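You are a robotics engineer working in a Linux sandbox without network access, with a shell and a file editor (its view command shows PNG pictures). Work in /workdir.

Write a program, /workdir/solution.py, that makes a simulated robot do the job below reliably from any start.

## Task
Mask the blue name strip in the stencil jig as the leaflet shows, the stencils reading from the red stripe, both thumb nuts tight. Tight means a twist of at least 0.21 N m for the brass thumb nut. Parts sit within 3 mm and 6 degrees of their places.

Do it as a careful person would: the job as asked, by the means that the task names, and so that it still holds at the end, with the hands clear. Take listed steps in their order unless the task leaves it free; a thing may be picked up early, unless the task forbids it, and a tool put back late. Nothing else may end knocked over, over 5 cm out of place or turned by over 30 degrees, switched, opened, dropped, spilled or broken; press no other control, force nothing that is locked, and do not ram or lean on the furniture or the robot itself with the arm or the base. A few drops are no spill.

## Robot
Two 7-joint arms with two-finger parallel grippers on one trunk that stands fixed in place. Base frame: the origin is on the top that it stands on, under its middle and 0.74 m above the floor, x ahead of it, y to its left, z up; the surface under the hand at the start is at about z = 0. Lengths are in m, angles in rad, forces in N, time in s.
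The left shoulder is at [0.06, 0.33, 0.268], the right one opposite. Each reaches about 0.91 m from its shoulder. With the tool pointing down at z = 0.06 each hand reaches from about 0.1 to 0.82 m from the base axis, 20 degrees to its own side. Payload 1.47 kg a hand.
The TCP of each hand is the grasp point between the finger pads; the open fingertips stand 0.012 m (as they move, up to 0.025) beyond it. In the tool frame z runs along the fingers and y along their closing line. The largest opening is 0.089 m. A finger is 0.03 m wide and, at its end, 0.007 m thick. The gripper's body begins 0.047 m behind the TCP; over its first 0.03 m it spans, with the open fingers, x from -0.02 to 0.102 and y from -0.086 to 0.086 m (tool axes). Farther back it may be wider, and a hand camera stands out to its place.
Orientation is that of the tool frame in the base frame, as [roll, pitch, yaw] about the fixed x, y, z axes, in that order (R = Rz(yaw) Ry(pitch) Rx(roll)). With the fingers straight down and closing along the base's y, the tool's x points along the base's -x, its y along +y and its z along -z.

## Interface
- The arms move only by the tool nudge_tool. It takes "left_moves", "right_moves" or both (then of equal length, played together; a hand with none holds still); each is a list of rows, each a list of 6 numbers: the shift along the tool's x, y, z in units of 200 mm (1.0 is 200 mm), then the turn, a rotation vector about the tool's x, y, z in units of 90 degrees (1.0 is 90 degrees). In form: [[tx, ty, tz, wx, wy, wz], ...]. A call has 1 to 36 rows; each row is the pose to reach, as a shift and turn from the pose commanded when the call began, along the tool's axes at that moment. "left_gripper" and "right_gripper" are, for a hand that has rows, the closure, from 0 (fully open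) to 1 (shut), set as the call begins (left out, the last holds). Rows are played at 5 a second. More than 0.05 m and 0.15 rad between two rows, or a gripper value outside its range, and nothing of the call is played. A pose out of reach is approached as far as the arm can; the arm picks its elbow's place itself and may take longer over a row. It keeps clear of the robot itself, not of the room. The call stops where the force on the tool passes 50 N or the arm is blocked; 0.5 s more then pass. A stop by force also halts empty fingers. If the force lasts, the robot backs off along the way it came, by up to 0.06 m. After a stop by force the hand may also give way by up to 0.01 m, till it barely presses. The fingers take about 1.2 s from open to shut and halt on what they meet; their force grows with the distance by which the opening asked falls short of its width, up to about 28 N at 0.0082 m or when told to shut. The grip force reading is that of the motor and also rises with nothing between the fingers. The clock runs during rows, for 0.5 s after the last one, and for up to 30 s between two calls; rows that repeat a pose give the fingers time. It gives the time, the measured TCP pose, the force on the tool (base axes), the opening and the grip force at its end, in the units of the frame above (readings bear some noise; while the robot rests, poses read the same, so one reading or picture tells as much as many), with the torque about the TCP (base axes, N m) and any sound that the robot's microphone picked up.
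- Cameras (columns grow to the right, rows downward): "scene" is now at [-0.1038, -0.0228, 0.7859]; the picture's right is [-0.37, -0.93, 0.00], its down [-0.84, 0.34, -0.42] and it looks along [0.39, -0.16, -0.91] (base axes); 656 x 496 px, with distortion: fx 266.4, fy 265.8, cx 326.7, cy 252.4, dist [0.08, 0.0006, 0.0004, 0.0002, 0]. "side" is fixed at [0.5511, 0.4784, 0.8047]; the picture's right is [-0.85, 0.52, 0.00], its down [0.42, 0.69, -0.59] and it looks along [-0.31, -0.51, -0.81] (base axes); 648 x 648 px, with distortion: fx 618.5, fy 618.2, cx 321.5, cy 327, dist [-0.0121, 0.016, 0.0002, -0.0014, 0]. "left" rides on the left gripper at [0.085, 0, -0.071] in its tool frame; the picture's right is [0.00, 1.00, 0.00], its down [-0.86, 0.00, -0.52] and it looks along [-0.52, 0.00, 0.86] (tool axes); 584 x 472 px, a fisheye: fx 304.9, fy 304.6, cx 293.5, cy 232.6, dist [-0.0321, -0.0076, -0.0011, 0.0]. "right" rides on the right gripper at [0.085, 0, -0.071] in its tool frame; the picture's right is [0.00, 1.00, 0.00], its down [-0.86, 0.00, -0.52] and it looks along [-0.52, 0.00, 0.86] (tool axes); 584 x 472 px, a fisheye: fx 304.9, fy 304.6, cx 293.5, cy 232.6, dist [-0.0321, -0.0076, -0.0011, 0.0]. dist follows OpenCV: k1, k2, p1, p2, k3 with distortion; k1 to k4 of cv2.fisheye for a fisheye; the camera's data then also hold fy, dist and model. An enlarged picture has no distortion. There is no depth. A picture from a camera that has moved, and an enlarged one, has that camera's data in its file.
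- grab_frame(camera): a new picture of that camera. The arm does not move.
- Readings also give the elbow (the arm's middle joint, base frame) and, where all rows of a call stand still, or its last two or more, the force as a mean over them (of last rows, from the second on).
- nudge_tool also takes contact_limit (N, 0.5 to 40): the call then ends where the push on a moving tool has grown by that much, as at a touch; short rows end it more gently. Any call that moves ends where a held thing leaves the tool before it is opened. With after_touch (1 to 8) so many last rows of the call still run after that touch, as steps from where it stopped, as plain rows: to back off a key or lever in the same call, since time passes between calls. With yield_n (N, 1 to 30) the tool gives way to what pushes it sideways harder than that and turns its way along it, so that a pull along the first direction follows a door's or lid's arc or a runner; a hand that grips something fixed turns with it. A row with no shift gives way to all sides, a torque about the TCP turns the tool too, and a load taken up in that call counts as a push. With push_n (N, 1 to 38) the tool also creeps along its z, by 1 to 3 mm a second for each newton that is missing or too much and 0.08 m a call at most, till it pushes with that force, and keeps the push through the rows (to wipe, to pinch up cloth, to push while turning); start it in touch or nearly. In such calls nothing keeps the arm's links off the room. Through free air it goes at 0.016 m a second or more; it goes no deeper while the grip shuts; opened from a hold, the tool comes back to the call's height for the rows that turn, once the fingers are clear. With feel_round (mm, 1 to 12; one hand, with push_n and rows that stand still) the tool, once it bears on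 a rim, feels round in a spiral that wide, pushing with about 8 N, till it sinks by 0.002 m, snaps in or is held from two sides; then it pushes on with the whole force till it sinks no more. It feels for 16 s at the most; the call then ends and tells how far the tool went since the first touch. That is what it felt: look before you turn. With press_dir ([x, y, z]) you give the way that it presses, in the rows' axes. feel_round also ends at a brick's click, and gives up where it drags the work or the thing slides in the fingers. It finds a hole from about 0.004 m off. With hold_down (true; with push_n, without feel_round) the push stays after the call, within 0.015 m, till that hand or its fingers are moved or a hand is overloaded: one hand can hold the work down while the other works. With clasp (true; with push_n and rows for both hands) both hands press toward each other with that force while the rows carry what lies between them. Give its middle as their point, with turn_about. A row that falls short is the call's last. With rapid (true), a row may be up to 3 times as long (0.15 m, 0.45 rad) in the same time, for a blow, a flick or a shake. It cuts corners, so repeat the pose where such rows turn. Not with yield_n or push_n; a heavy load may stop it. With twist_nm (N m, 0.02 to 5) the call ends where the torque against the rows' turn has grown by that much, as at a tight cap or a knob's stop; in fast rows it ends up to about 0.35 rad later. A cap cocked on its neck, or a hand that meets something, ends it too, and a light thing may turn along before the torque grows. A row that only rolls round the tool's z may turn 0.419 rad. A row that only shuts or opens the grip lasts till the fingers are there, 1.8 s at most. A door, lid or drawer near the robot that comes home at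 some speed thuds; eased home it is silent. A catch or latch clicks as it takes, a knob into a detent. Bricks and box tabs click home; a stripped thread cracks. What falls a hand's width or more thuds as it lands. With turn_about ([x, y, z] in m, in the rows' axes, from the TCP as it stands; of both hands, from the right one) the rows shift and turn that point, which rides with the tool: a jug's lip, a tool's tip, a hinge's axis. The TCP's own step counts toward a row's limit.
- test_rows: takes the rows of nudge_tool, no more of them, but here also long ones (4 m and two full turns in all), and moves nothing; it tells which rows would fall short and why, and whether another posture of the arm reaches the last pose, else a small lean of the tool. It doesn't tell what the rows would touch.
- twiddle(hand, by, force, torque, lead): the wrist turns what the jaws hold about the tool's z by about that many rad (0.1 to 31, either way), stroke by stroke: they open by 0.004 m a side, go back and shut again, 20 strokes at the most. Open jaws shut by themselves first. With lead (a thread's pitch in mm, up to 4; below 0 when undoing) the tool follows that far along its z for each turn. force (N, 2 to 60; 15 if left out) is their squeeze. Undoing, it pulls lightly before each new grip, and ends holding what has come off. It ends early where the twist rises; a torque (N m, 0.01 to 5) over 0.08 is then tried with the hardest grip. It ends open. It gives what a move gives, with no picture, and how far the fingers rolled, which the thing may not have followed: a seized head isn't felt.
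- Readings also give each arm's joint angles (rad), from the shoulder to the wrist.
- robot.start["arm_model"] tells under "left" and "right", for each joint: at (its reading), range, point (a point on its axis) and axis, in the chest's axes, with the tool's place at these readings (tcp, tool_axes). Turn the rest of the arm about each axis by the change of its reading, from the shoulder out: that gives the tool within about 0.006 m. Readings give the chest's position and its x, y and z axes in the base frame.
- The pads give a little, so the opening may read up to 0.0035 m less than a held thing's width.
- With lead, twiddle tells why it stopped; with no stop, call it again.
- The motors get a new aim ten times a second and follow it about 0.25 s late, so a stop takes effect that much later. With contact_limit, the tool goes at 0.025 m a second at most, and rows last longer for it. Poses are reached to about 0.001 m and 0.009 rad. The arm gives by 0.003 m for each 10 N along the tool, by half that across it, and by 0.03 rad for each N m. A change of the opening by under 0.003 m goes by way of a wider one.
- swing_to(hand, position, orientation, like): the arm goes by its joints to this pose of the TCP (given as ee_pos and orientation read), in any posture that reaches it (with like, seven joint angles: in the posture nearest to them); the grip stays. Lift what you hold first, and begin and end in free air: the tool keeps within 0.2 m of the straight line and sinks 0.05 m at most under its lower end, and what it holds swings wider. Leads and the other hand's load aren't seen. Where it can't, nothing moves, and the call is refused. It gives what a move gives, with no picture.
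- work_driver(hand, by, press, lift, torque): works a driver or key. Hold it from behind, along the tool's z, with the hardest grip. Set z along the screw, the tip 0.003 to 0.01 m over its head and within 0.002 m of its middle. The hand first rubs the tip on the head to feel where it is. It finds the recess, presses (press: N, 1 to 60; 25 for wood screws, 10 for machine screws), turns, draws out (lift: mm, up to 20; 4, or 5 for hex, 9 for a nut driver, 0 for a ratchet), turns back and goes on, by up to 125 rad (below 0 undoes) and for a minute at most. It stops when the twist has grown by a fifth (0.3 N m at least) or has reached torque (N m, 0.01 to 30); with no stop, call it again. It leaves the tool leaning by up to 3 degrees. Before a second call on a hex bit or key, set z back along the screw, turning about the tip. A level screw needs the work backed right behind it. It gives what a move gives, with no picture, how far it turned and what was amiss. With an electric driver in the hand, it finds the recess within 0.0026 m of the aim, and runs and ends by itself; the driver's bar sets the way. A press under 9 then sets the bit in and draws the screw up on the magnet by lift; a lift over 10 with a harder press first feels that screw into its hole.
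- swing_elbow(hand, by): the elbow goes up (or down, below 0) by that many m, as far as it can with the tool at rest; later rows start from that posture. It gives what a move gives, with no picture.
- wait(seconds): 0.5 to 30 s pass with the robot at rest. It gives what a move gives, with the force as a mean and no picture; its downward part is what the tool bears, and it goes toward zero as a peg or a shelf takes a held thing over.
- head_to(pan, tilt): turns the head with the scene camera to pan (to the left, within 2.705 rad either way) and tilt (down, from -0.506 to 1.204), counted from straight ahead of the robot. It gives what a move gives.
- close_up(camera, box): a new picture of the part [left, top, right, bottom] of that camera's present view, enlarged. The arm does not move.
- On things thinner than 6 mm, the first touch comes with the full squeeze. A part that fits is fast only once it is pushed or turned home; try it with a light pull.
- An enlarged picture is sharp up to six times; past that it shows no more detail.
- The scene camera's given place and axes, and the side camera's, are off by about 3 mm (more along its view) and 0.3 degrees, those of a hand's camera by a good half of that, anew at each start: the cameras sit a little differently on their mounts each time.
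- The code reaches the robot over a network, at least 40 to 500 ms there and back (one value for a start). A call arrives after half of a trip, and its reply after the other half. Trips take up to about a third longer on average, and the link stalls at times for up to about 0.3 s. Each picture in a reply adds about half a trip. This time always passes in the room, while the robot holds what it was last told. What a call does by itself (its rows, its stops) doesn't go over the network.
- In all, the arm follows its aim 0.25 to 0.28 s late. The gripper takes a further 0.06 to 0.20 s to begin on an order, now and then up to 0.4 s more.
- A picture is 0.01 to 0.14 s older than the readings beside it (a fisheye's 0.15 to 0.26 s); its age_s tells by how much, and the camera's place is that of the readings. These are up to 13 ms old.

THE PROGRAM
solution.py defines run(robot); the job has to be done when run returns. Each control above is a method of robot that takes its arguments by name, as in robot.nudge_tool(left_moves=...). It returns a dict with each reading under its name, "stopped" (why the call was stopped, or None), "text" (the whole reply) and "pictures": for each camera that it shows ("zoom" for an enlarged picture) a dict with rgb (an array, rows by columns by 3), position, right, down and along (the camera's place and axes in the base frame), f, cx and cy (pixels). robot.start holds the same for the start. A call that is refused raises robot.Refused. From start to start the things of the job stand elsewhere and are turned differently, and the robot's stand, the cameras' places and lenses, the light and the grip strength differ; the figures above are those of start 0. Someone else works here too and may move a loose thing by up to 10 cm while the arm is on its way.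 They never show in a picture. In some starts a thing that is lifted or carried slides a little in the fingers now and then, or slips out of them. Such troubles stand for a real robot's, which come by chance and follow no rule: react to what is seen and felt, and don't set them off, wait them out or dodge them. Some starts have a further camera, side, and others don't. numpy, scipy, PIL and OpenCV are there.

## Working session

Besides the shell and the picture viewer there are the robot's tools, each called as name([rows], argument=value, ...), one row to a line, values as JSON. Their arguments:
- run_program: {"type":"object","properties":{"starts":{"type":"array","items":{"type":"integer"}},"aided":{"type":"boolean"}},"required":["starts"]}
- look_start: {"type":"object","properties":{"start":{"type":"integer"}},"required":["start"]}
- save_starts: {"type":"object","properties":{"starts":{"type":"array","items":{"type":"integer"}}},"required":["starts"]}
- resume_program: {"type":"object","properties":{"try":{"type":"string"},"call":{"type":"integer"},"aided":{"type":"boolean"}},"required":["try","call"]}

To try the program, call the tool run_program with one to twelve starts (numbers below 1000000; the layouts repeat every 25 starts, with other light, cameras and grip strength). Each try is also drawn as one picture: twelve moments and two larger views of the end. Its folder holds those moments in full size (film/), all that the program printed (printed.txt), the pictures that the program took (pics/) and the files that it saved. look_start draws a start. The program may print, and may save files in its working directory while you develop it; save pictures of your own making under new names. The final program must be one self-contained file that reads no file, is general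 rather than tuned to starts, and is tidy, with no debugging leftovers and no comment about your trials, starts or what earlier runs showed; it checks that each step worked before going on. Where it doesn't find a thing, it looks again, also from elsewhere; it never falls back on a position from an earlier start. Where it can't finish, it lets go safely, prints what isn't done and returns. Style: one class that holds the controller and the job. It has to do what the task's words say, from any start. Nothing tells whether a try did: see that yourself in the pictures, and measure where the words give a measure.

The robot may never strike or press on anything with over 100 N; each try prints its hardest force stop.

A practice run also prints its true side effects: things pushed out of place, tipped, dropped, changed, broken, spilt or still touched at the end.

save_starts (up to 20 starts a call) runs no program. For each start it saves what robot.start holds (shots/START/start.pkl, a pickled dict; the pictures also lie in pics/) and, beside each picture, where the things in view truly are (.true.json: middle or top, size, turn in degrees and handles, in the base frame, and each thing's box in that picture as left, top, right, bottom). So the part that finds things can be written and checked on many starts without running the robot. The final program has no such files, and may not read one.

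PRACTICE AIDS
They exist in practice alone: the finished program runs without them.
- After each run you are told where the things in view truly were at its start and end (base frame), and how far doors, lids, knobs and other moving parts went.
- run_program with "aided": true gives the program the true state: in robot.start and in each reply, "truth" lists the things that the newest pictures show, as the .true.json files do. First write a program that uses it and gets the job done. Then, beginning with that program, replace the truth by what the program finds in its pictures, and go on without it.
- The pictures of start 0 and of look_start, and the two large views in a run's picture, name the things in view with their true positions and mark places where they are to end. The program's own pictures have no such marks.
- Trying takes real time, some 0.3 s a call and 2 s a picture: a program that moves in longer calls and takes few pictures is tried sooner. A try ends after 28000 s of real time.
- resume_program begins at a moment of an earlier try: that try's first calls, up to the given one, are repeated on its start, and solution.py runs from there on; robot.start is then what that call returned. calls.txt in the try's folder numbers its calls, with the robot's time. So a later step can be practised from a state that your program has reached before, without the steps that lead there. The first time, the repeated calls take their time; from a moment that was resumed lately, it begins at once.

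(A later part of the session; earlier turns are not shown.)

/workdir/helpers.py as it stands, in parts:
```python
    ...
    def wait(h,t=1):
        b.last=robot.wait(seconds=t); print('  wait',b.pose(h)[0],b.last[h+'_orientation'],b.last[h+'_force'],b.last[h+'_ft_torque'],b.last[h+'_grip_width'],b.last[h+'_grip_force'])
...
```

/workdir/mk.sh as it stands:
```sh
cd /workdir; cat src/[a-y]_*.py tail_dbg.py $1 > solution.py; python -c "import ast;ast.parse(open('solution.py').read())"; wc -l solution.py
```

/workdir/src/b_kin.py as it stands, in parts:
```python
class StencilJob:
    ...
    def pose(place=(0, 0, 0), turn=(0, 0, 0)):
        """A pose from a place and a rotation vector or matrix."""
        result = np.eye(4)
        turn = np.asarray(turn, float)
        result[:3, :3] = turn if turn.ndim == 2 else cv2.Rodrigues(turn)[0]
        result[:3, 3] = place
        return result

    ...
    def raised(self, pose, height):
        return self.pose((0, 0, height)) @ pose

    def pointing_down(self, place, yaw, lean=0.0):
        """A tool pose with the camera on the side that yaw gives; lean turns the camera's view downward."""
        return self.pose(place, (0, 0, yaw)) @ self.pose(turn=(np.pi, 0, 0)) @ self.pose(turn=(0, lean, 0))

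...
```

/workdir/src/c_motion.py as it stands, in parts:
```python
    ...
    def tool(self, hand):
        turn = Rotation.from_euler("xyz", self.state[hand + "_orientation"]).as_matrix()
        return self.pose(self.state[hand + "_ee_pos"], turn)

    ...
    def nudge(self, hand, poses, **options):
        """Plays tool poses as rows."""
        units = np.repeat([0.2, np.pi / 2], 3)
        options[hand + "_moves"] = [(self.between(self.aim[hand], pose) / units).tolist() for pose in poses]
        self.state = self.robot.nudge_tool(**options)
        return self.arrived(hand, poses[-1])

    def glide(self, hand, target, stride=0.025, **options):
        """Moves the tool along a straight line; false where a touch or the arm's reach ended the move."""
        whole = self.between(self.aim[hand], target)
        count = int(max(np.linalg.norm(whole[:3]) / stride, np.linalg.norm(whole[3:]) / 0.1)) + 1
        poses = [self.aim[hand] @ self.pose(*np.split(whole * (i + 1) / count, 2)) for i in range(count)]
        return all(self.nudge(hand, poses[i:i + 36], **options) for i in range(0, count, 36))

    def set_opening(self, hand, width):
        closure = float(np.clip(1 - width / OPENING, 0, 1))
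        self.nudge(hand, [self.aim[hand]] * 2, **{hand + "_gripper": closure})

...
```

```bash
cd /workdir; grep -v "scan\|survey" runs/018_start0/log.txt | cut -c1-420; for s in 3 7; do echo == $s; grep -v "scan\|survey" runs/018_start$s/log.txt | cut -c1-330 | head -52; done
```

```text
#26 t47 calibrate True [ 321.7 -159.4] -1.9 [array([ 0.6, -0.9, -1.9, -1.2,  0.8,  1.1]), array([ 1.5,  0.1, -1.5, -1.6,  3.6,  0.1])]
#44 t66 review None
#44 t66 plan frame right direct 0.62 [ 261.  -530.9   20.1]
#47 t74 seen frame 0.83 0.60 err [ 0.5  0.3 -0.1] black tilt 14/14
#47 t74 plan frame right direct 0.44 [ 262.5 -530.7   18.9]
#51 t80 shows frame 0.71 [-0.1 -0.5  0.  -0. ]
#58 t92 held 0.79 n18 [-0.2  0.6  0.7] [0.2 1.6 1.7] err [ 0.2  0.4 -0.2] black tilt 0/0 w 0.0798
#60 t98 lowered -0.2 [ 0.1 -0.2  0.8] [-8.  3.  2.]
#64 t102 shows frame 0.72 [ 0.6  0.9 -0.  -0. ]
#64 t102 attempt frame ok
#64 t102 plan nut left direct 0.75 [  75.8 -157.4    8.6]
#71 t118 seen nut 0.70 0.89 err [-0.3 -0.  -0.4] brass tilt 0/0
#71 t118 plan nut left direct 0.11 [  75.7 -158.     8.6]
#75 t126 shows nut 0.63 [-0.1 -0.4 -0.1 -3.1]
#82 t136 held 0.70 n18 [0.3 0.5 0. ] [-21.2   2.6  -9.5] err [-0.6 -0.6  0.4] brass tilt 1/1 w 0.0289
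#84 t142 lowered 0.3 [ 0.6 -0.3 -0.5] [-4.  7. -3.]
  #85 STOP nudge_tool stopped in row 2 (left hand): it sank and bears again, or is held from two sides; the commanded pose is now th
#85 t148 felt 0.2 time_s: 148.3
left_ee_pos: [0.3205, -0.0123, 0.0911]
left_orientation: [-3.122, -0.019, -1.053]
left_force: [0.5, -0.5, -0.9]
left_mean force: [-1.1, 1.4, 6.72]
left_ft_torque: [-0.04, -0.03, 0.0]
left_grip_width: 0.0289
left_grip_force: 27.7
left_joint angles: [1.089, 0.079, -0.162, 2.393, -0.007, 
#86 t212 twiddle 3.4 [-0.3 -0.3 -0.7] [-1.  3. -2.]
#87 t274 twiddle 0.2 [-0.3 -0.1  0.2] [-1.  2.  3.]
  #88 STOP twiddle the twist at the wrist rose to the torque asked for
#88 t309 twiddle -0.9 [-0.3  1.3 -0.6] [-2.  0.  0.]
#92 t313 shows nut 0.62 [-1.6  0.2 -0.7 95.3]
#92 t313 attempt nut ok
#92 t313 plan nut right direct 2.8 [ 318.5 -360.7   17.9]
#99 t328 seen nut 0.92 0.96 err [ 0.4  0.1 -0.4] brass tilt 1/0
#99 t328 plan nut right direct 2.3 [ 319.4 -359.9   17.6]
#103 t334 shows nut 0.60 [   0.3   -0.     0.5 -158.2]
#110 t346 held 0.81 n1 [-0.5  0.6 -0. ] [ 3.4  2.8 -1. ] err [-0.7 -0.4 -0.6] brass tilt 0/1 w 0.0288
#112 t351 lowered 0.2 [ 0.2 -0.3 -0.5] [-1.  3.  1.]
  #113 STOP nudge_tool stopped in row 2 (right hand): it sank and bears again, or is held from two sides; the commanded pose is now t
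#113 t357 felt -0.2 time_s: 357.1
left_ee_pos: [-0.0701, 0.3763, 0.6469]
left_orientation: [-3.141, 0.0, 2.801]
left_force: [-0.8, -0.2, 0.9]
left_mean force: [-0.04, 0.02, -0.01]
left_ft_torque: [0.0, -0.01, -0.06]
left_grip_width: 0.0887
left_grip_force: 0.0
left_joint angles: [-2.67, -0.351, -0.047, 0.901, -0.03, 2.
#114 t420 twiddle 3.1 [0.2 0.7 0.4] [-1.  0. -5.]
#115 t482 twiddle 0.0 [-0.6 -0.4  0. ] [-1.  0.  0.]
  #116 STOP twiddle the twist at the wrist rose to the torque asked for
#116 t516 twiddle -1.1 [ 1.3  0.2 -0.2] [ 1. -2. -2.]
#120 t521 shows nut 0.72 [ 1.6 -0.2  0.4 92.3]
#120 t521 attempt nut ok
== 3
#28 t50 calibrate True [373.   -9.3] 0.9 [array([ 0.8, -2.2, -5.7,  1.5,  0.9, -1.7]), array([ 0.9,  1.8, -1.1,  0.5,  0.3,  1.7])]
#45 t71 review None
#45 t71 plan frame right direct 0.55 [ 401.9 -411.    13.3]
#53 t90 seen frame 0.71 0.50 err [ 1.4 -0.6 -0.2] black tilt 2/3
#53 t90 plan frame right direct 0.2 [ 402.4 -412.6   12.8]
#57 t97 shows frame 0.76 [0.2 0.8 0.1 2.6]
#65 t110 held 0.73 n18 [-1.2  0.5  0.3] [-3.5 -2.8  1. ] err [ 1.6 -0.2 -0.2] black tilt 0/1 w 0.0801
#67 t115 lowered 0.8 [ 0.1 -1.4 -2.2] [6. 0. 2.]
#71 t120 shows frame 0.69 [-1.1  0.7  0.1 -2.9]
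#71 t120 attempt frame ok
#71 t120 plan nut left direct 0.67 [ 166.6 -137.5    8.7]
#79 t140 seen nut 0.77 0.94 err [ 1.   0.8 -0.4] brass tilt 1/0
#79 t140 plan nut left direct 0.07 [ 167.  -137.2    8.6]
#83 t147 shows nut 0.73 [-0.2 -0.8 -0.1 -0.9]
#90 t158 held 0.70 n18 [-0.1 -0.2 -0. ] [-14.9  -9.5   9. ] err [ 0.2  0.3 -0.1] brass tilt 1/1 w 0.0287
#92 t163 lowered 0.3 [0.1 0.4 0.4] [-5.  4. -4.]
  #93 STOP nudge_tool stopped in row 2 (left hand): it sank and bears again, or is held from two sides; the commanded pose is now th
#93 t173 felt -1.0 time_s: 172.9
left_ee_pos: [0.3713, 0.1365, 0.0901]
left_orientation: [-3.14, -0.024, 0.028]
left_force: [-0.6, 0.6, 0.0]
left_mean force: [-1.04, -0.27, 7.05]
left_ft_torque: [-0.01, 0.03, -0.02]
left_grip_width: 0.0287
left_grip_force: 20.2
left_joint angles: [0.52, -0.11, 0.042, 2.616, -0.017, 0.
#94 t237 twiddle 2.8 [ 0.5  0.2 -0.4] [-1. -4.  0.]
#95 t298 twiddle 0.0 [0.  0.  0.6] [-3. -1.  0.]
  #96 STOP twiddle the twist at the wrist rose to the torque asked for
#96 t334 twiddle -2.0 [-0.9 -0.5 -0.4] [ 1.  2. -1.]
#100 t338 shows nut 0.66 [  0.5   1.1  -0.5 134.3]
#100 t338 attempt nut ok
#100 t338 plan nut left DETOUR 1.26 [ 170.7 -237.7    8.7]
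#103 t344 seen nut 0.90 0.90 err [0.9 0.3 0. ] brass tilt 3/0
#103 t344 plan nut left DETOUR 1.17 [ 170.9 -237.7    9. ]
#107 t352 shows nut 0.77 [ 0.3 -0.1 -0.1  7.9]
#114 t364 held 0.71 n18 [-0.3  0.1 -0.1] [-11.4 -93.5  -4.2] err [ 0.2 -0.1  0.2] brass tilt 5/4 w 0.0289
#116 t371 lowered 0.8 [-1.2  0.2  0.6] [-1.  1.  1.]
#120 t376 attempt nut ok
#120 t376 plan nut right direct 0.46 [ 433.7 -308.7   17.8]
#127 t393 seen nut 0.83 0.95 err [ 1.4 -0.2 -0.4] brass tilt 1/0
#127 t393 plan nut right direct 0.06 [ 434.4 -309.2   17.6]
#131 t399 shows nut 0.70 [ 0.4 -0.4  1.1  4.4]
#138 t410 held 0.68 n18 [-1.5  0.5 -0.1] [ -4.5 -28.6  -8.9] err [ 0.5 -0.7 -1. ] brass tilt 2/1 w 0.029
#140 t415 lowered 2.8 [ 0.5 -0.3  0.7] [-1. -1. -3.]
  #141 STOP nudge_tool stopped in row 2 (right hand): it sank and bears again, or is held from two sides; the commanded pose is now t
#141 t425 felt -0.3 time_s: 424.8
left_ee_pos: [-0.0706, 0.3764, 0.6466]
left_orientation: [3.142, 0.0, 2.801]
left_force: [0.3, -1.2, 0.9]
left_mean force: [-0.1, 0.08, 0.07]
left_ft_torque: [0.0, 0.02, 0.01]
== 7
#27 t53 calibrate True [ 372.  -109.5] -0.1 [array([ 1.7, -2.1, -0.2, -0.8,  0.4,  0.8]), array([ 1.3,  1. ,  1.5, -0.5,  4.3,  0.3])]
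#49 t83 review None
#49 t83 plan frame right direct 3.01 [ 239.1 -433.3   19.8]
#52 t92 seen frame 0.81 0.55 err [0.2 0.5 0.1] black tilt 5/5
#52 t92 plan frame right direct 3.06 [ 239.2 -432.5   20.1]
#56 t99 shows frame 0.74 [ 0.1 -0.4 -0.4  1.8]
#63 t111 held 0.75 n18 [-0.   0.3  3.7] [ -7.5 106.8  -5.8] err [-0.1  0.4 -0.4] black tilt 6/6 w 0.0801
#65 t118 lowered 0.2 [-0.9 -0.1  0.4] [32.  8. 10.]
#69 t123 shows frame 0.73 [-1.1 -0.8 -0.3  5.4]
#69 t123 attempt frame ok
#69 t123 plan nut right direct 0.13 [475.9 -29.   17.6]
#72 t127 seen nut 0.89 0.95 err [ 0.1  0.9 -0.3] brass tilt 1/0
#72 t127 plan nut right direct 0.08 [477.1 -29.1  17.7]
#76 t134 shows nut 0.72 [ 0.3 -0.1  0.3  0.5]
#83 t145 held 0.75 n18 [-1.1 -0.  -0.1] [ 28.4 -34.2  18.3] err [-0.4  0.3 -0.2] brass tilt 2/1 w 0.0288
#85 t151 lowered 0.6 [1.5 0.1 0.3] [ 3.  6. -1.]
  #86 STOP nudge_tool stopped in row 2 (right hand): it sank and bears again, or is held from two sides; the commanded pose is now t
#86 t157 felt 0.4 time_s: 157.2
left_ee_pos: [-0.0702, 0.3756, 0.6472]
left_orientation: [3.138, -0.003, 2.798]
left_force: [-0.4, -0.3, -0.6]
left_mean force: [-0.01, 0.0, -0.02]
left_ft_torque: [-0.01, -0.01, 0.02]
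left_grip_width: 0.0889
left_grip_force: 0.2
left_joint angles: [-2.677, -0.353, -0.047, 0.901, -0.02
#87 t221 twiddle 3.4 [ 0.  -0.7 -0.4] [ 2. -2.  2.]
#88 t282 twiddle 0.4 [-0.4  0.1  0. ] [ 3.  5. -2.]
  #89 STOP twiddle the twist at the wrist rose to the torque asked for
#89 t328 twiddle -0.8 [-0.8 -0.4  0. ] [ 0. -1. -1.]
#93 t333 shows nut 0.63 [ -0.3  -0.8  -0.6 137.9]
#93 t333 attempt nut ok
#93 t333 plan nut left DETOUR 1.32 [ 134.9 -196.9    8.5]
#103 t357 seen nut 0.81 0.95 err [-0.6 -0.9 -0.4] brass tilt 0/0
#103 t357 plan nut left DETOUR 1.4 [ 134.4 -198.9    8.6]
#106 t363 seen nut 0.86 0.88 err [-1.6  1.   1.7] brass tilt 16/0
#106 t363 plan nut left DETOUR 1.53 [ 133.4 -197.    10.7]
#109 t370 seen nut 0.90 0.95 err [ 0.2  0.  -0.4] brass tilt 1/0
#109 t370 plan nut left DETOUR 1.11 [ 135.2 -198.     8.6]
#114 t379 seen nut 0.79 0.94 err [-0.2 -1.2 -0.1] brass tilt 2/0
#114 t379 plan nut left direct 0.09 [ 134.8 -199.2    8.9]
#118 t386 shows nut 0.78 [-0.3 -0.2 -0.  -1.7]
#126 t400 held 0.76 n18 [ 0.1  0.1 -0. ] [ 49.3 -17.3  24.6] err [-0.4 -0.6 -0.4] brass tilt 3/2 w 0.0292
#128 t406 lowered 0.6 [ 0.  -1.7 -3.7] [ -9. -15.   0.]
#129 t423 felt -0.2 time_s: 423.4
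left_ee_pos: [0.3714, -0.2546, 0.091]
left_orientation: [3.126, -0.041, -1.541]
left_force: [1.5, -3.4, 8.9]
left_mean force: [0.79, -0.27, 6.78]
left_ft_torque: [0.0, -0.1, 0.0]
left_grip_width: 0.029
left_grip_force: 24.5
```

```bash
cd /workdir && for s in 3 7; do echo == $s; grep "^ *#" runs/018_start$s/log.txt | awk -F'[# ]+' '{n=$2+0; if(n>=129) print}' | cut -c1-190 | head -48; done
```

```text
== 3
#131 t399 shows nut 0.70 [ 0.4 -0.4  1.1  4.4]
#138 t410 held 0.68 n18 [-1.5  0.5 -0.1] [ -4.5 -28.6  -8.9] err [ 0.5 -0.7 -1. ] brass tilt 2/1 w 0.029
#140 t415 lowered 2.8 [ 0.5 -0.3  0.7] [-1. -1. -3.]
  #141 STOP nudge_tool stopped in row 2 (right hand): it sank and bears again, or is held from two sides; the commanded pose is now t
#141 t425 felt -0.3 time_s: 424.8
#142 t488 twiddle 2.5 [-0.3  0.7 -0.1] [ 0.  0. -1.]
#143 t549 twiddle -1.2 [ 0.2 -0.2 -0.4] [1. 1. 1.]
#144 t616 twiddle -3.8 [ 0.5 -0.8  0.3] [2. 1. 1.]
#145 t694 twiddle -4.4 [-0.3  0.3  0.1] [ 1. -1.  1.]
#146 t777 twiddle -4.7 [ 0.1  0.6 -0.6] [ 2.  3. -3.]
#147 t852 twiddle -3.8 [0.2 0.8 0. ] [1. 0. 0.]
#148 t926 twiddle -4.4 [-0.8 -0.8 -0.1] [2. 0. 4.]
#152 t931 shows nut 0.68 [-1.9  0.8 -0.8 39.9]
#152 t931 screw_on FAILED
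#152 t931 attempt nut [[0.368, -0.154, 0.0]]
#161 t934 scan right known 10 doubtful [[-0.08, -0.21, 0.01], [-0.09, -0.09, 0.01], [0.3, -0.03, 0.02], [-0.06, -0.17, 0.01], [0.3, -0.07, 0.02]]
#161 t934 survey strip:0.84/1.00 one:0.85/0.93 zero:0.86/0.92 letter:0.86/0.89 zero:0.96/0.88 arrow:0.88/0.88 star:0.91/0.66 nut:0.88/0.96
#161 t934 plan nut right direct 0.22 [ 373.  -157.3   61.6]
#164 t945 seen nut 0.90 0.93 err [ 1.1 -0.4 -0.4] brass tilt 1/0
#164 t945 plan nut right direct 0.07 [ 373.1 -157.4   61.6]
#168 t952 shows nut 0.64 [  0.5  -0.3   0.5 -11. ]
#171 t958 arrived short [ 2.68908482  1.46599231 -6.69674199 -2.96794904  9.68525804  1.66820302] 'time_s: 958.1\nleft_ee_pos: [-0.0705, 0.3763, 0.6466]\nleft_orientation: [3.142, 0.0, 2.801
  #172 STOP nudge_tool stopped in row 4 (right hand): the held thing left the tool; the commanded pose is now the measured one
#172 t960 take FAILED
#172 t960 attempt nut [[0.373, -0.157, 0.062]]
#187 t963 scan right known 10 doubtful [[0.3, 0.05, 0.02], [0.3, 0.09, 0.02], [0.3, 0.01, 0.02], [0.3, -0.08, 0.02]]
#187 t963 survey strip:0.82/0.98 star:0.83/0.92 arrow:0.78/0.87 one:0.85/0.96 zero:0.87/0.94 zero:0.88/0.90 nut:0.83/0.90 letter:0.81/0.93
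#187 t963 plan nut right direct 0.2 [ 371.8 -158.6   62. ]
#190 t979 seen nut 0.88 0.92 err [-0.2 -4.4 -7.3] brass tilt 1/1
#190 t979 plan nut right direct 0.13 [ 371.8 -161.4   61.7]
#194 t986 shows nut 0.33 [ -0.3   0.1   0.2 -72.2]
#196 t989 take FAILED
#196 t989 attempt nut [[0.372, -0.161, 0.062]]
#203 t992 scan right known 10 doubtful [[0.3, 0.03, 0.02], [0.05, 0.27, 0.01], [0.3, -0.02, 0.02]]
#203 t992 survey strip:0.82/0.98 star:0.83/0.92 arrow:0.78/0.87 one:0.85/0.96 zero:0.87/0.94 zero:0.88/0.90 letter:0.81/0.93 nut:0.83/0.93
#203 t992 plan nut right direct 0.21 [ 372.  -158.6   61.9]
#206 t1000 seen nut 0.80 0.90 err [-2.7 -1.5 -7.2] brass tilt 2/1
#206 t1000 plan nut right direct 0.12 [ 369.3 -158.5   61.8]
#210 t1005 shows nut 0.42 [ 0.1 -0.1  0.2 -0.2]
#212 t1008 take FAILED
#212 t1008 attempt nut [[0.369, -0.158, 0.062]]
#219 t1011 scan right known 10 doubtful [[0.06, 0.27, 0.01], [0.02, 0.29, 0.01], [0.3, 0.06, 0.02]]
#219 t1011 survey strip:0.82/0.98 star:0.83/0.92 arrow:0.78/0.87 one:0.85/0.96 zero:0.87/0.94 zero:0.88/0.90 letter:0.81/0.93 nut:0.83/0.89
#219 t1011 plan nut right direct 0.39 [ 372.1 -158.5   61.9]
#222 t1019 seen nut 0.89 0.94 err [ 1.7 -4.5 -7.3] brass tilt 2/1
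#222 t1019 plan nut right direct 0.23 [ 373.7 -161.5   61.7]
#226 t1025 shows nut 0.31 [-0.1 -0.2  0.1 11.7]
#228 t1028 take FAILED
== 7
#129 t423 felt -0.2 time_s: 423.4
#130 t488 twiddle 5.1 [ 0.6 -0.1 -0.5] [ 1.  0. -1.]
#131 t550 twiddle 2.8 [-0.4 -0.7 -0.5] [-1.  2.  1.]
  #132 STOP twiddle the twist at the wrist rose to the torque asked for
#132 t598 twiddle 2.3 [0.8 0.2 0.1] [2. 0. 0.]
#136 t603 shows nut 0.74 [ -0.7  -0.4   0.5 -67.6]
#136 t603 screw_on FAILED
#136 t603 attempt nut [[0.374, -0.254, 0.0]]
#148 t618 scan right known 10 doubtful [[0.3, -0.07, 0.02], [0.3, -0.18, 0.02], [0.3, -0.11, 0.02], [0.3, -0.22, 0.02]]
#148 t618 survey strip:0.81/1.00 letter:0.83/0.88 zero:0.88/0.93 zero:0.89/0.88 star:0.92/0.87 one:0.91/0.82 arrow:0.89/0.91 nut:0.87/0.95
#148 t618 plan nut left direct 0.62 [ 370.8 -255.5   61.5]
#154 t641 seen nut 0.78 0.90 err [-0.5 -0.6 -0.4] brass tilt 1/0
#154 t641 plan nut left direct 0.09 [ 371.5 -255.6   61.6]
#157 t646 seen nut 0.80 0.91 err [-0.9 -0.5 -0.4] brass tilt 1/0
#157 t646 plan nut left direct 0.01 [ 371.1 -255.5   61.6]
#161 t652 shows nut 0.70 [-0.  -0.6 -0.2 -9.7]
#164 t659 arrived short [ 0.81281843  0.88063136 -5.55985343  7.55617384  7.51305512  3.60054765] 'time_s: 659.3\nleft_ee_pos: [0.3714, -0.2545, 0.0902]\nleft_orientation: [-3.141, 0.011, -1
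#165 t661 arrived short [-0.85899323 -1.60226773  5.86952153 -2.47933202 -4.57143239 -7.32421551] 'time_s: 661.0\nleft_ee_pos: [0.3694, -0.2577, 0.1746]\nleft_orientation: [-3.131, -0.001, -
#166 t662 arrived short [ -6.35847843  -3.45813807   7.3491268    3.67544552 -22.50074704
#166 t662 travel FAILED
#166 t662 bring FAILED
#167 t663 arrived short [ 5.82665184  4.16822809 -9.25451258 -4.02473104 27.99196162  5.04469209] 'time_s: 663.3\nleft_ee_pos: [0.3726, -0.2552, 0.1713]\nleft_orientation: [3.142, 0.009, -1.
  #168 STOP swing_to stopped (left hand): the held thing left the tool; the commanded pose is now the measured one
  #168 SOUND thud
#168 t665 travel FAILED
#168 t665 bring FAILED
#168 t665 put_back 
#168 t665 attempt nut [[0.309, -0.211, 0.0]]
#172 t668 scan left known 10 doubtful []
#172 t668 survey strip:0.81/1.00 letter:0.83/0.88 zero:0.88/0.93 zero:0.89/0.88 star:0.92/0.87 one:0.91/0.82 arrow:0.89/0.91 nut:0.82/0.85
#172 t668 plan nut left direct 0.26 [ 335.3 -285.2   64.5]
#175 t674 seen nut 0.79 0.91 err [-0.5 -0.4  1.1] brass tilt 4/2
#175 t674 plan nut left direct 0.16 [ 336.5 -286.4   71.1]
#179 t680 shows nut 0.81 [-0.6 -0.1  0.  -1.1]
#182 t687 arrived short [ 2.22458676  0.6993114  -4.83631788  0.30737804  4.44136534 -2.92674915] 'time_s: 687.2\nleft_ee_pos: [0.338, -0.2833, 0.1003]\nleft_orientation: [3.123, -0.059, -1.
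#184 t691 arrived short [ -2.03522615  -6.39152221   5.75565761  20.60136087 -10.44888491
#184 t691 travel FAILED
#184 t691 bring FAILED
#185 t692 arrived short [  2.20257885   6.69204672  -8.09599637 -19.01312958  14.96601408
  #186 STOP swing_to stopped (left hand): the held thing left the tool; the commanded pose is now the measured one
#186 t695 travel FAILED
#186 t695 bring FAILED
#186 t695 put_back 
#186 t695 attempt nut [[0.337, -0.288, 0.0]]
#192 t698 scan left known 4 doubtful [[0.35, -0.02, 0.08]]
#204 t707 scan left known 11 doubtful [[-0.03, -0.33, 0.01]]
#204 t707 survey strip:0.86/0.45 nut:0.75/0.83 zero:0.92/0.92 letter:0.89/0.87 zero:0.92/0.88 star:0.92/0.89 arrow:0.82/0.90 None:0.57/0.49 nut:0.78/0.89
#204 t707 attempt nut []
```

View /workdir/runs/018_start7/film.png

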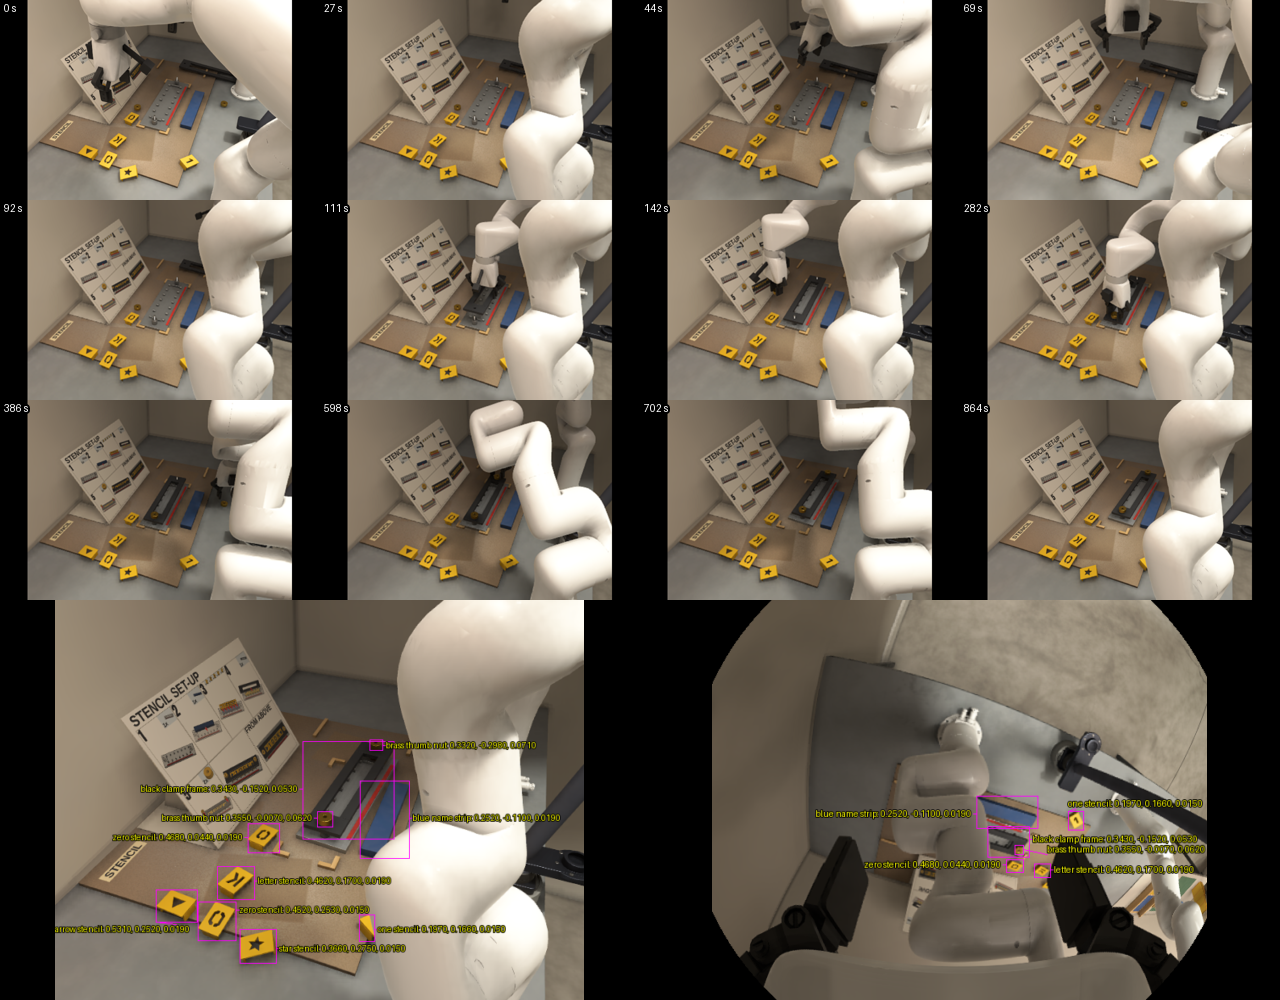

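```bash
cd /workdir && cat > x3.py <<'E'
RESUME=('018_start3',143)
def brief(J,h):
    t=[l for l in J.state['text'].split('\n') if not l.startswith(('left_','right_','chest','head','time'))]
    print(round(J.state['time_s']),J.state[h+'_ee_pos'],J.state[h+'_ft_torque'],J.state[h+'_force'],J.state[h+'_grip_width'],J.state[h+'_grip_force'],t)
def main(J):
    h='right'
    for by,tq in ((8,0.1),(8,0.1),(3,0.25),(3,0.3),(3,0.35),(3,0.4)):
        J.state=J.robot.twiddle(hand=h,by=by,lead=0.01 if tq>0.1 else 1.25,torque=tq); print('twiddle',by,tq); brief(J,h)
    print([k for k in J.state if not k.startswith(('left_','right_'))])
    J.aim[h]=J.tool(h)
    J.glide(h,J.aim[h]@J.pose(turn=(0,0,-0.5)))
    J.set_opening(h,0); brief(J,h)
    for i in range(10):
        J.nudge(h,[J.aim[h]@J.pose(turn=(0,0,0.06))]*3); print(i,J.state[h+'_ft_torque'],J.state[h+'_grip_width'],J.state[h+'_grip_force'],round(J.state[h+'_orientation'][2],3))
E
sh mk.sh x3.py
```

```text
1430 solution.py
```

resume_program(try="018_start3", call=143, aided=true)

```text
start 3: the program ran to its end; ended at 688 s after 18 calls; force stops 0; side effects: stencil nut2 is still touched; picture: runs/019_start3/film.png
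truly, at the start (base frame, m): blue name strip middle [0.252, -0.01, 0.019], turned -90.0 degrees; arrow stencil middle [0.478, 0.327, 0.019], turned 48.0 degrees; one stencil middle [0.528, 0.248, 0.019], turned -39.0 degrees; zero stencil middle [0.092, 0.161, 0.01], turned 7.0 degrees; zero stencil middle [0.127, 0.011, 0.01], turned 78.0 degrees; letter stencil middle [0.34, 0.35, 0.015], turned 160.0 degrees; star stencil middle [0.247, 0.251, 0.019], turned -5.0 degrees; black clamp frame middle [0.401, -0.412, 0.013], turned -77.0 degrees; brass thumb nut middle [0.166, -0.138, 0.009], turned -154.0 degrees; brass thumb nut middle [0.17, -0.238, 0.009], turned 158.0 degrees; stencil leaflet middle [0.636, -0.01, 0.142], turned -90.0 degrees; stencil work board middle [0.472, -0.01, 0.009], turned -90.0 degrees; stencil jig middle [0.372, -0.01, 0.036], turned -90.0 degrees
truly, at the end (base frame, m): blue name strip middle [0.252, -0.01, 0.019], turned -90.0 degrees; arrow stencil middle [0.478, 0.327, 0.019], turned 48.0 degrees; one stencil middle [0.528, 0.248, 0.019], turned -39.0 degrees; zero stencil middle [0.092, 0.161, 0.01], turned 7.0 degrees; zero stencil middle [0.127, 0.011, 0.01], turned 78.0 degrees; letter stencil middle [0.34, 0.35, 0.015], turned 160.0 degrees; star stencil middle [0.247, 0.251, 0.019], turned -5.0 degrees; black clamp frame middle [0.373, -0.009, 0.048], turned 90.0 degrees; brass thumb nut middle [0.372, 0.136, 0.062], turned -95.0 degrees; brass thumb nut middle [0.372, -0.156, 0.062], turned -158.0 degrees; stencil jig middle [0.372, -0.01, 0.036], turned -90.0 degrees; stencil work board middle [0.472, -0.01, 0.009], turned -90.0 degrees; stencil leaflet middle [0.636, -0.01, 0.142], turned -90.0 degrees
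twiddle 8 0.1
582 [0.3707, -0.1557, 0.0819] [0.0, 0.01, -0.06] [0.5, 0.3, 0.3] 0.0444 0.0 ['fingers rolled: 3.194', 'strokes: 4', 'stopped: the twist at the wrist rose to the torque asked for']
twiddle 8 0.1
594 [0.3706, -0.1557, 0.0818] [0.02, 0.0, 0.0] [0.2, -0.5, 0.1] 0.0444 0.0 ['fingers rolled: 0.017', 'strokes: 2', 'stopped: the twist at the wrist rose to the torque asked for']
twiddle 3 0.25
606 [0.3713, -0.1554, 0.0815] [-0.01, -0.04, -0.04] [0.3, -0.2, 0.6] 0.0448 0.1 ['fingers rolled: 0.017', 'strokes: 2', 'stopped: the twist at the wrist rose to the torque asked for']
twiddle 3 0.3
626 [0.3715, -0.1555, 0.08] [-0.01, 0.0, -0.01] [-0.2, 0.2, 0.2] 0.0438 0.0 ['fingers rolled: 3.002', 'strokes: 3']
twiddle 3 0.35
645 [0.3714, -0.1544, 0.0797] [0.0, 0.01, 0.01] [0.6, -1.0, 0.1] 0.0453 0.1 ['fingers rolled: 3.002', 'strokes: 3']
twiddle 3 0.4
670 [0.372, -0.1557, 0.0796] [-0.01, 0.01, 0.0] [0.6, 0.1, 0.2] 0.0455 0.0 ['fingers rolled: 3.002', 'strokes: 3']
['stopped', 'text', 'time_s', 'chest position', 'chest axes', 'fingers rolled', 'strokes', 'truth', 'pictures']
674 [0.3713, -0.1555, 0.0798] [0.0, 0.08, 0.01] [-1.7, -0.8, 1.3] 0.0292 19.9 ["right joints allow a turn about the tool's z of: [1.571, -4.538]"]
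0 [-0.09, 0.06, 0.23] 0.0294 19.9 -1.049
1 [-0.04, 0.08, 0.17] 0.0294 20.4 -1.107
2 [-0.02, 0.07, 0.09] 0.0301 20.1 -1.171
3 [0.02, -0.03, 0.1] 0.0301 19.7 -1.229
4 [-0.06, 0.08, 0.1] 0.0295 20.0 -1.291
5 [-0.05, 0.17, -0.04] 0.0294 19.9 -1.356
6 [0.0, 0.03, 0.16] 0.0294 20.1 -1.414
7 [0.0, 0.12, 0.25] 0.0294 20.0 -1.465
8 [-0.01, 0.06, 0.31] 0.0294 19.9 -1.529
9 [0.05, 0.06, 0.17] 0.0296 20.0 -1.583
seated 2 t 688 calls 161
```

```bash
cd /workdir && cat > x3.py <<'E'
RESUME=('018_start3',143)
def yaw(J):
    t=J.robot.grab_frame(camera='right')['truth']
    return [(x['yaw'],x['centre']) for x in t if 'nut' in x['name'] and x['centre'][1]<0]
def main(J):
    h='right'
    for by,tq in ((8,0.05),(8,0.1),(2,0.15),(2,0.2),(2,0.24),(4,0.5),(2,0.23),(4,0.5),(2,0.23)):
        J.state=J.robot.twiddle(hand=h,by=by,lead=1.25,torque=tq); print(by,tq,J.state['fingers rolled'],J.state['strokes'],bool(J.state['stopped']),J.state[h+'_ee_pos'][2],yaw(J))
    J.aim[h]=J.tool(h)
    J.set_opening(h,0)
    for i in range(10):
        J.nudge(h,[J.aim[h]@J.pose(turn=(0,0,-0.02))]*3); print(i,J.state[h+'_ft_torque'][2],round(J.state[h+'_orientation'][2],3),yaw(J)[0][0],end=' | ')
    for i in range(3):
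        J.state=J.robot.twiddle(hand=h,by=-31,lead=-1.25); print(J.state['fingers rolled'],J.state['strokes'],J.state['stopped'],J.state[h+'_ee_pos'],J.state[h+'_grip_width'],yaw(J))
        if J.state['stopped']: break
E
sh mk.sh x3.py
```

```text
1431 solution.py
```

resume_program(try="018_start3", call=143, aided=true)

```text
start 3: the program ran to its end; ended at 950 s after 45 calls; force stops 0; side effects: stencil nut2 is still touched; picture: runs/020_start3/film.png
truly, at the start (base frame, m): blue name strip middle [0.252, -0.01, 0.019], turned -90.0 degrees; arrow stencil middle [0.478, 0.327, 0.019], turned 48.0 degrees; one stencil middle [0.528, 0.248, 0.019], turned -39.0 degrees; zero stencil middle [0.092, 0.161, 0.01], turned 7.0 degrees; zero stencil middle [0.127, 0.011, 0.01], turned 78.0 degrees; letter stencil middle [0.34, 0.35, 0.015], turned 160.0 degrees; star stencil middle [0.247, 0.251, 0.019], turned -5.0 degrees; black clamp frame middle [0.401, -0.412, 0.013], turned -77.0 degrees; brass thumb nut middle [0.166, -0.138, 0.009], turned -154.0 degrees; brass thumb nut middle [0.17, -0.238, 0.009], turned 158.0 degrees; stencil leaflet middle [0.636, -0.01, 0.142], turned -90.0 degrees; stencil work board middle [0.472, -0.01, 0.009], turned -90.0 degrees; stencil jig middle [0.372, -0.01, 0.036], turned -90.0 degrees
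truly, at the end (base frame, m): blue name strip middle [0.252, -0.01, 0.019], turned -90.0 degrees; arrow stencil middle [0.478, 0.327, 0.019], turned 48.0 degrees; one stencil middle [0.528, 0.248, 0.019], turned -39.0 degrees; zero stencil middle [0.092, 0.161, 0.01], turned 7.0 degrees; zero stencil middle [0.127, 0.011, 0.01], turned 78.0 degrees; letter stencil middle [0.34, 0.35, 0.015], turned 160.0 degrees; star stencil middle [0.247, 0.251, 0.019], turned -5.0 degrees; black clamp frame middle [0.372, -0.009, 0.048], turned 90.0 degrees; brass thumb nut middle [0.371, 0.136, 0.062], turned -95.0 degrees; brass thumb nut middle [0.372, -0.156, 0.075], turned -25.0 degrees; stencil jig middle [0.371, -0.01, 0.036], turned -90.0 degrees; stencil work board middle [0.472, -0.01, 0.009], turned -90.0 degrees; stencil leaflet middle [0.636, -0.01, 0.142], turned -90.0 degrees
8 0.05 3.194 4 True 0.0808 [(-138.0, [0.371, -0.156, 0.062])]
8 0.1 0.017 2 True 0.0806 [(-142.0, [0.371, -0.156, 0.062])]
2 0.15 0.017 2 True 0.08 [(-147.0, [0.371, -0.156, 0.062])]
2 0.2 0.017 2 True 0.0796 [(-153.0, [0.371, -0.156, 0.062])]
2 0.24 0.017 2 True 0.0796 [(-155.0, [0.372, -0.156, 0.062])]
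4 0.5 3.997 3 False 0.0791 [(-156.0, [0.372, -0.156, 0.062])]
2 0.23 0.017 2 True 0.0786 [(-156.0, [0.372, -0.156, 0.062])]
4 0.5 3.997 2 False 0.0785 [(-158.0, [0.372, -0.156, 0.062])]
2 0.23 2.007 4 False 0.0785 [(-158.0, [0.372, -0.156, 0.062])]
0 -0.08 -1.871 -158.0 | 1 -0.21 -1.854 -158.0 | 2 -0.18 -1.833 -157.0 | 3 -0.22 -1.81 -157.0 | 4 -0.18 -1.793 -157.0 | 5 -0.17 -1.768 -157.0 | 6 -0.13 -1.752 -157.0 | 7 -0.16 -1.728 -156.0 | 8 -0.21 -1.71 -156.0 | 9 -0.11 -1.69 -156.0 | -14.329 6 None [0.3715, -0.1558, 0.0814] 0.0449 [(-73.0, [0.372, -0.156, 0.064])]
-15.708 6 None [0.3716, -0.1564, 0.0842] 0.0442 [(109.0, [0.371, -0.156, 0.068])]
-11.31 6 it has come off its thread and is still held [0.3719, -0.1566, 0.0914] 0.029 [(-25.0, [0.372, -0.156, 0.075])]
seated 2 t 950 calls 188
```

```bash
cd /workdir && cat > x3.py <<'E'
RESUME=('018_start3',143)
def yaw(J):
    t=J.robot.grab_frame(camera='right')['truth']
    return [x['yaw'] for x in t if 'nut' in x['name'] and x['centre'][1]<0][0]
def mt(J,h,n=8):
    return np.mean([J.robot.wait(seconds=0.5)[h+'_ft_torque'][2] for _ in range(n)])
def main(J):
    h='right'
    J.state=J.robot.twiddle(hand=h,by=8,lead=1.25,torque=0.05); J.aim[h]=J.tool(h)
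    print('zero',round(mt(J,h,16),3),J.state[h+'_ee_pos'])
    J.set_opening(h,0)
    J.glide(h,J.aim[h]@J.pose(turn=(0,0,-0.3)))
    for i in range(44):
        J.nudge(h,[J.aim[h]@J.pose(turn=(0,0,0.03))]); print(f"{np.degrees(J.state[h+'_orientation'][2]):.0f}:{yaw(J):.0f}:{mt(J,h):.3f}:{J.state[h+'_grip_width']*1000:.1f}",end=' ')
E
sh mk.sh x3.py
```

```text
1430 solution.py
```

resume_program(try="018_start3", call=143, aided=true)

```text
start 3: the program ran to its end; ended at 1105 s after 459 calls; force stops 0; side effects: stencil nut2 is still touched; picture: runs/021_start3/film.png
truly, at the start (base frame, m): blue name strip middle [0.252, -0.01, 0.019], turned -90.0 degrees; arrow stencil middle [0.478, 0.327, 0.019], turned 48.0 degrees; one stencil middle [0.528, 0.248, 0.019], turned -39.0 degrees; zero stencil middle [0.092, 0.161, 0.01], turned 7.0 degrees; zero stencil middle [0.127, 0.011, 0.01], turned 78.0 degrees; letter stencil middle [0.34, 0.35, 0.015], turned 160.0 degrees; star stencil middle [0.247, 0.251, 0.019], turned -5.0 degrees; black clamp frame middle [0.401, -0.412, 0.013], turned -77.0 degrees; brass thumb nut middle [0.166, -0.138, 0.009], turned -154.0 degrees; brass thumb nut middle [0.17, -0.238, 0.009], turned 158.0 degrees; stencil leaflet middle [0.636, -0.01, 0.142], turned -90.0 degrees; stencil work board middle [0.472, -0.01, 0.009], turned -90.0 degrees; stencil jig middle [0.372, -0.01, 0.036], turned -90.0 degrees
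truly, at the end (base frame, m): blue name strip middle [0.252, -0.01, 0.019], turned -90.0 degrees; arrow stencil middle [0.478, 0.327, 0.019], turned 48.0 degrees; one stencil middle [0.528, 0.248, 0.019], turned -39.0 degrees; zero stencil middle [0.092, 0.161, 0.01], turned 7.0 degrees; zero stencil middle [0.127, 0.011, 0.01], turned 78.0 degrees; letter stencil middle [0.34, 0.35, 0.015], turned 160.0 degrees; star stencil middle [0.247, 0.251, 0.019], turned -5.0 degrees; black clamp frame middle [0.373, -0.009, 0.048], turned 90.0 degrees; brass thumb nut middle [0.372, 0.136, 0.062], turned -95.0 degrees; brass thumb nut middle [0.372, -0.156, 0.062], turned -156.0 degrees; stencil jig middle [0.372, -0.01, 0.036], turned -90.0 degrees; stencil work board middle [0.472, -0.01, 0.009], turned -90.0 degrees; stencil leaflet middle [0.636, -0.01, 0.142], turned -90.0 degrees
zero -0.008 [0.3713, -0.1553, 0.0816]
45:-120:0.022:29.1 43:-122:-0.013:29.1 42:-124:0.013:29.1 40:-125:0.007:29.1 38:-127:0.018:29.1 37:-129:0.006:28.9 35:-131:0.009:28.9 33:-132:0.030:28.9 32:-134:0.014:28.9 30:-135:-0.011:28.9 28:-137:0.033:28.9 26:-139:0.015:28.9 25:-140:0.025:28.9 23:-142:0.006:28.9 21:-144:0.034:28.9 20:-145:0.030:28.9 18:-147:0.044:28.9 16:-148:0.070:28.9 14:-150:0.058:28.9 13:-151:0.085:28.8 11:-153:0.103:28.8 10:-153:0.109:28.8 8:-154:0.101:28.8 6:-154:0.129:29.7 4:-155:0.103:29.7 3:-155:0.035:29.7 1:-155:0.072:29.7 -1:-155:0.065:29.7 -3:-155:0.050:29.7 -5:-156:0.050:29.7 -7:-156:0.049:29.7 -8:-156:0.004:29.7 -10:-156:-0.007:29.7 -12:-155:-0.018:29.6 -13:-155:-0.031:29.6 -15:-155:-0.030:29.6 -17:-155:-0.050:29.1 -18:-155:-0.014:29.1 -20:-155:0.096:28.9 -21:-155:0.136:29.5 -23:-155:0.136:29.5 -25:-156:0.122:29.6 -27:-156:0.125:29.6 -29:-156:0.096:29.6 seated 2 t 1105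 calls 602
```

```bash
cd /workdir && cat > x3.py <<'E'
RESUME=('018_start3',143)
def yaw(J):
    t=J.robot.grab_frame(camera='right')['truth']
    return [x['yaw'] for x in t if 'nut' in x['name'] and x['centre'][1]<0][0]
def main(J):
    h='right'
    J.state=J.robot.twiddle(hand=h,by=8,lead=1.25,torque=0.1); J.aim[h]=J.tool(h)
    print(J.state['text'][-300:].split('\n')[-4:],J.state[h+'_joint angles'],yaw(J))
    T=J.aim[h].copy()
    def roll(total,step,**k):
        n=int(round(abs(total)/step)); J.nudge(h,[J.aim[h]@J.pose(turn=(0,0,total*(i+1)/n)) for i in range(n)],**k)
    for step in (0.05,0.1,0.2,0.4,0.4,0.4):
        J.set_opening(h,0.045); J.glide(h,T@J.pose(turn=(0,0,-0.8))); J.set_opening(h,0); y0=yaw(J)
        roll(1.6,step); print(step,y0,yaw(J),J.state[h+'_ft_torque'],J.state['stopped'])
    J.set_opening(h,0.045)
    for i in range(2):
        J.state=J.robot.twiddle(hand=h,by=-2,lead=-1.25); print(J.state['fingers rolled'],J.state['stopped'],yaw(J))
E
sh mk.sh x3.py
```

```text
1433 solution.py
```

resume_program(try="018_start3", call=143, aided=true)

```text
start 3: the program ran to its end; ended at 694 s after 43 calls; force stops 0; side effects: none; picture: runs/022_start3/film.png
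truly, at the start (base frame, m): blue name strip middle [0.252, -0.01, 0.019], turned -90.0 degrees; arrow stencil middle [0.478, 0.327, 0.019], turned 48.0 degrees; one stencil middle [0.528, 0.248, 0.019], turned -39.0 degrees; zero stencil middle [0.092, 0.161, 0.01], turned 7.0 degrees; zero stencil middle [0.127, 0.011, 0.01], turned 78.0 degrees; letter stencil middle [0.34, 0.35, 0.015], turned 160.0 degrees; star stencil middle [0.247, 0.251, 0.019], turned -5.0 degrees; black clamp frame middle [0.401, -0.412, 0.013], turned -77.0 degrees; brass thumb nut middle [0.166, -0.138, 0.009], turned -154.0 degrees; brass thumb nut middle [0.17, -0.238, 0.009], turned 158.0 degrees; stencil leaflet middle [0.636, -0.01, 0.142], turned -90.0 degrees; stencil work board middle [0.472, -0.01, 0.009], turned -90.0 degrees; stencil jig middle [0.372, -0.01, 0.036], turned -90.0 degrees
truly, at the end (base frame, m): blue name strip middle [0.252, -0.01, 0.019], turned -90.0 degrees; arrow stencil middle [0.478, 0.327, 0.019], turned 48.0 degrees; one stencil middle [0.528, 0.248, 0.019], turned -40.0 degrees; zero stencil middle [0.092, 0.161, 0.01], turned 7.0 degrees; zero stencil middle [0.127, 0.011, 0.01], turned 78.0 degrees; letter stencil middle [0.34, 0.35, 0.015], turned 159.0 degrees; star stencil middle [0.247, 0.251, 0.019], turned -5.0 degrees; black clamp frame middle [0.372, -0.009, 0.048], turned 90.0 degrees; brass thumb nut middle [0.372, 0.136, 0.062], turned -95.0 degrees; brass thumb nut middle [0.371, -0.156, 0.062], turned -155.0 degrees; stencil jig middle [0.371, -0.01, 0.036], turned -90.0 degrees; stencil work board middle [0.472, -0.01, 0.009], turned -90.0 degrees; stencil leaflet middle [0.636, -0.01, 0.142], turned -90.0 degrees
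['chest axes: [[1.0, 0.0, 0.0], [0.0, 1.0, 0.0], [0.0, 0.0, 1.0]]', 'fingers rolled: 3.194', 'strokes: 4', 'stopped: the twist at the wrist rose to the torque asked for'] [0.258, -0.12, 0.264, 2.655, 0.037, 0.586, 0.138] -145.0
0.05 -145.0 -153.0 [0.0, 0.0, 0.21] None
0.1 -153.0 -153.0 [-0.01, 0.05, 0.17] None
0.2 -153.0 -155.0 [0.04, -0.08, 0.24] None
0.4 -155.0 -156.0 [0.0, 0.0, 0.22] None
0.4 -156.0 -157.0 [-0.02, -0.03, 0.2] None
0.4 -157.0 -158.0 [0.03, -0.03, 0.1] None
-2.007 None -157.0
-2.007 None -155.0
seated 2 t 693 calls 186
```

```bash
cd /workdir && cat > x3.py <<'E'
RESUME=('018_start3',143)
def yaw(J,h,side):
    t=J.robot.grab_frame(camera=h)['truth']
    return [x['yaw'] for x in t if 'nut' in x['name'] and x['centre'][1]*side>0][0]
def main(J):
    h='right'
    J.state=J.robot.twiddle(hand=h,by=8,lead=1.25,torque=0.1); J.aim[h]=J.tool(h)
    def roll(total,step,**k):
        n=int(round(abs(total)/step)); J.nudge(h,[J.aim[h]@J.pose(turn=(0,0,total*(i+1)/n)) for i in range(n)],**k)
    def trial(T,side,label):
        J.set_opening(h,0.045); J.glide(h,T@J.pose(turn=(0,0,-0.6))); J.set_opening(h,0); y0=yaw(J,h,side); tq=[]
        for i in range(10): roll(0.12,0.12); tq.append(J.state[h+'_ft_torque'][2])
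        print(label,y0,yaw(J,h,side),tq,J.state[h+'_grip_force'],J.state[h+'_force'])
    R=J.aim[h][:3,:3]; ya=np.arctan2(R[1,0],R[0,0])
    for dz in (0,0.003,0.006,0.009):
        trial(J.pointing_down((0.372,-0.156,0.081+dz),ya),-1,dz)
    J.set_opening(h,0.06); J.glide(h,J.raised(J.aim[h],0.05))
    J.glide(h,J.pose((0,0.292,0))@J.aim[h])
    T=J.pointing_down((0.372,0.136,0.081),ya); J.glide(h,J.raised(T,0.03)); J.glide(h,T,0.005)
    trial(T,1,'other nut')
E
sh mk.sh x3.py
```

```text
1436 solution.py
```

resume_program(try="018_start3", call=143, aided=true)

```text
start 3: the program ran to its end; ended at 678 s after 81 calls; force stops 0; side effects: stencil nut1 is still touched; picture: runs/023_start3/film.png
truly, at the start (base frame, m): blue name strip middle [0.252, -0.01, 0.019], turned -90.0 degrees; arrow stencil middle [0.478, 0.327, 0.019], turned 48.0 degrees; one stencil middle [0.528, 0.248, 0.019], turned -39.0 degrees; zero stencil middle [0.092, 0.161, 0.01], turned 7.0 degrees; zero stencil middle [0.127, 0.011, 0.01], turned 78.0 degrees; letter stencil middle [0.34, 0.35, 0.015], turned 160.0 degrees; star stencil middle [0.247, 0.251, 0.019], turned -5.0 degrees; black clamp frame middle [0.401, -0.412, 0.013], turned -77.0 degrees; brass thumb nut middle [0.166, -0.138, 0.009], turned -154.0 degrees; brass thumb nut middle [0.17, -0.238, 0.009], turned 158.0 degrees; stencil leaflet middle [0.636, -0.01, 0.142], turned -90.0 degrees; stencil work board middle [0.472, -0.01, 0.009], turned -90.0 degrees; stencil jig middle [0.372, -0.01, 0.036], turned -90.0 degrees
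truly, at the end (base frame, m): blue name strip middle [0.252, -0.01, 0.019], turned -90.0 degrees; arrow stencil middle [0.478, 0.327, 0.019], turned 48.0 degrees; one stencil middle [0.528, 0.248, 0.019], turned -39.0 degrees; zero stencil middle [0.092, 0.161, 0.01], turned 7.0 degrees; zero stencil middle [0.127, 0.011, 0.01], turned 78.0 degrees; letter stencil middle [0.34, 0.35, 0.015], turned 160.0 degrees; star stencil middle [0.247, 0.251, 0.019], turned -5.0 degrees; black clamp frame middle [0.372, -0.009, 0.048], turned 90.0 degrees; brass thumb nut middle [0.371, 0.136, 0.062], turned -96.0 degrees; brass thumb nut middle [0.372, -0.156, 0.062], turned -157.0 degrees; stencil jig middle [0.372, -0.01, 0.036], turned -90.0 degrees; stencil work board middle [0.472, -0.01, 0.009], turned -90.0 degrees; stencil leaflet middle [0.636, -0.01, 0.142], turned -90.0 degrees
0 -143.0 -156.0 [0.14, 0.3, 0.29, 0.24, 0.17, 0.07, 0.16, 0.22, 0.12, 0.05] 19.1 [-0.1, 0.5, 1.2]
0.003 -156.0 -156.0 [0.13, 0.02, 0.26, 0.21, 0.15, 0.1, 0.15, 0.25, 0.15, 0.13] 19.8 [-0.1, -0.5, -0.1]
0.006 -156.0 -157.0 [0.13, 0.03, 0.25, 0.22, 0.16, 0.06, 0.07, 0.27, 0.16, 0.09] 19.6 [0.8, 3.1, 0.3]
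0.009 -157.0 -157.0 [0.08, 0.04, 0.21, 0.19, 0.19, 0.06, 0.04, 0.29, 0.18, 0.14] 20.0 [-0.8, 3.1, 1.5]
other nut -95.0 -96.0 [0.12, -0.01, 0.32, 0.23, -0.02, 0.09, 0.18, 0.2, 0.16, 0.13] 19.2 [1.8, -2.6, 0.1]
seated 2 t 678 calls 224
```

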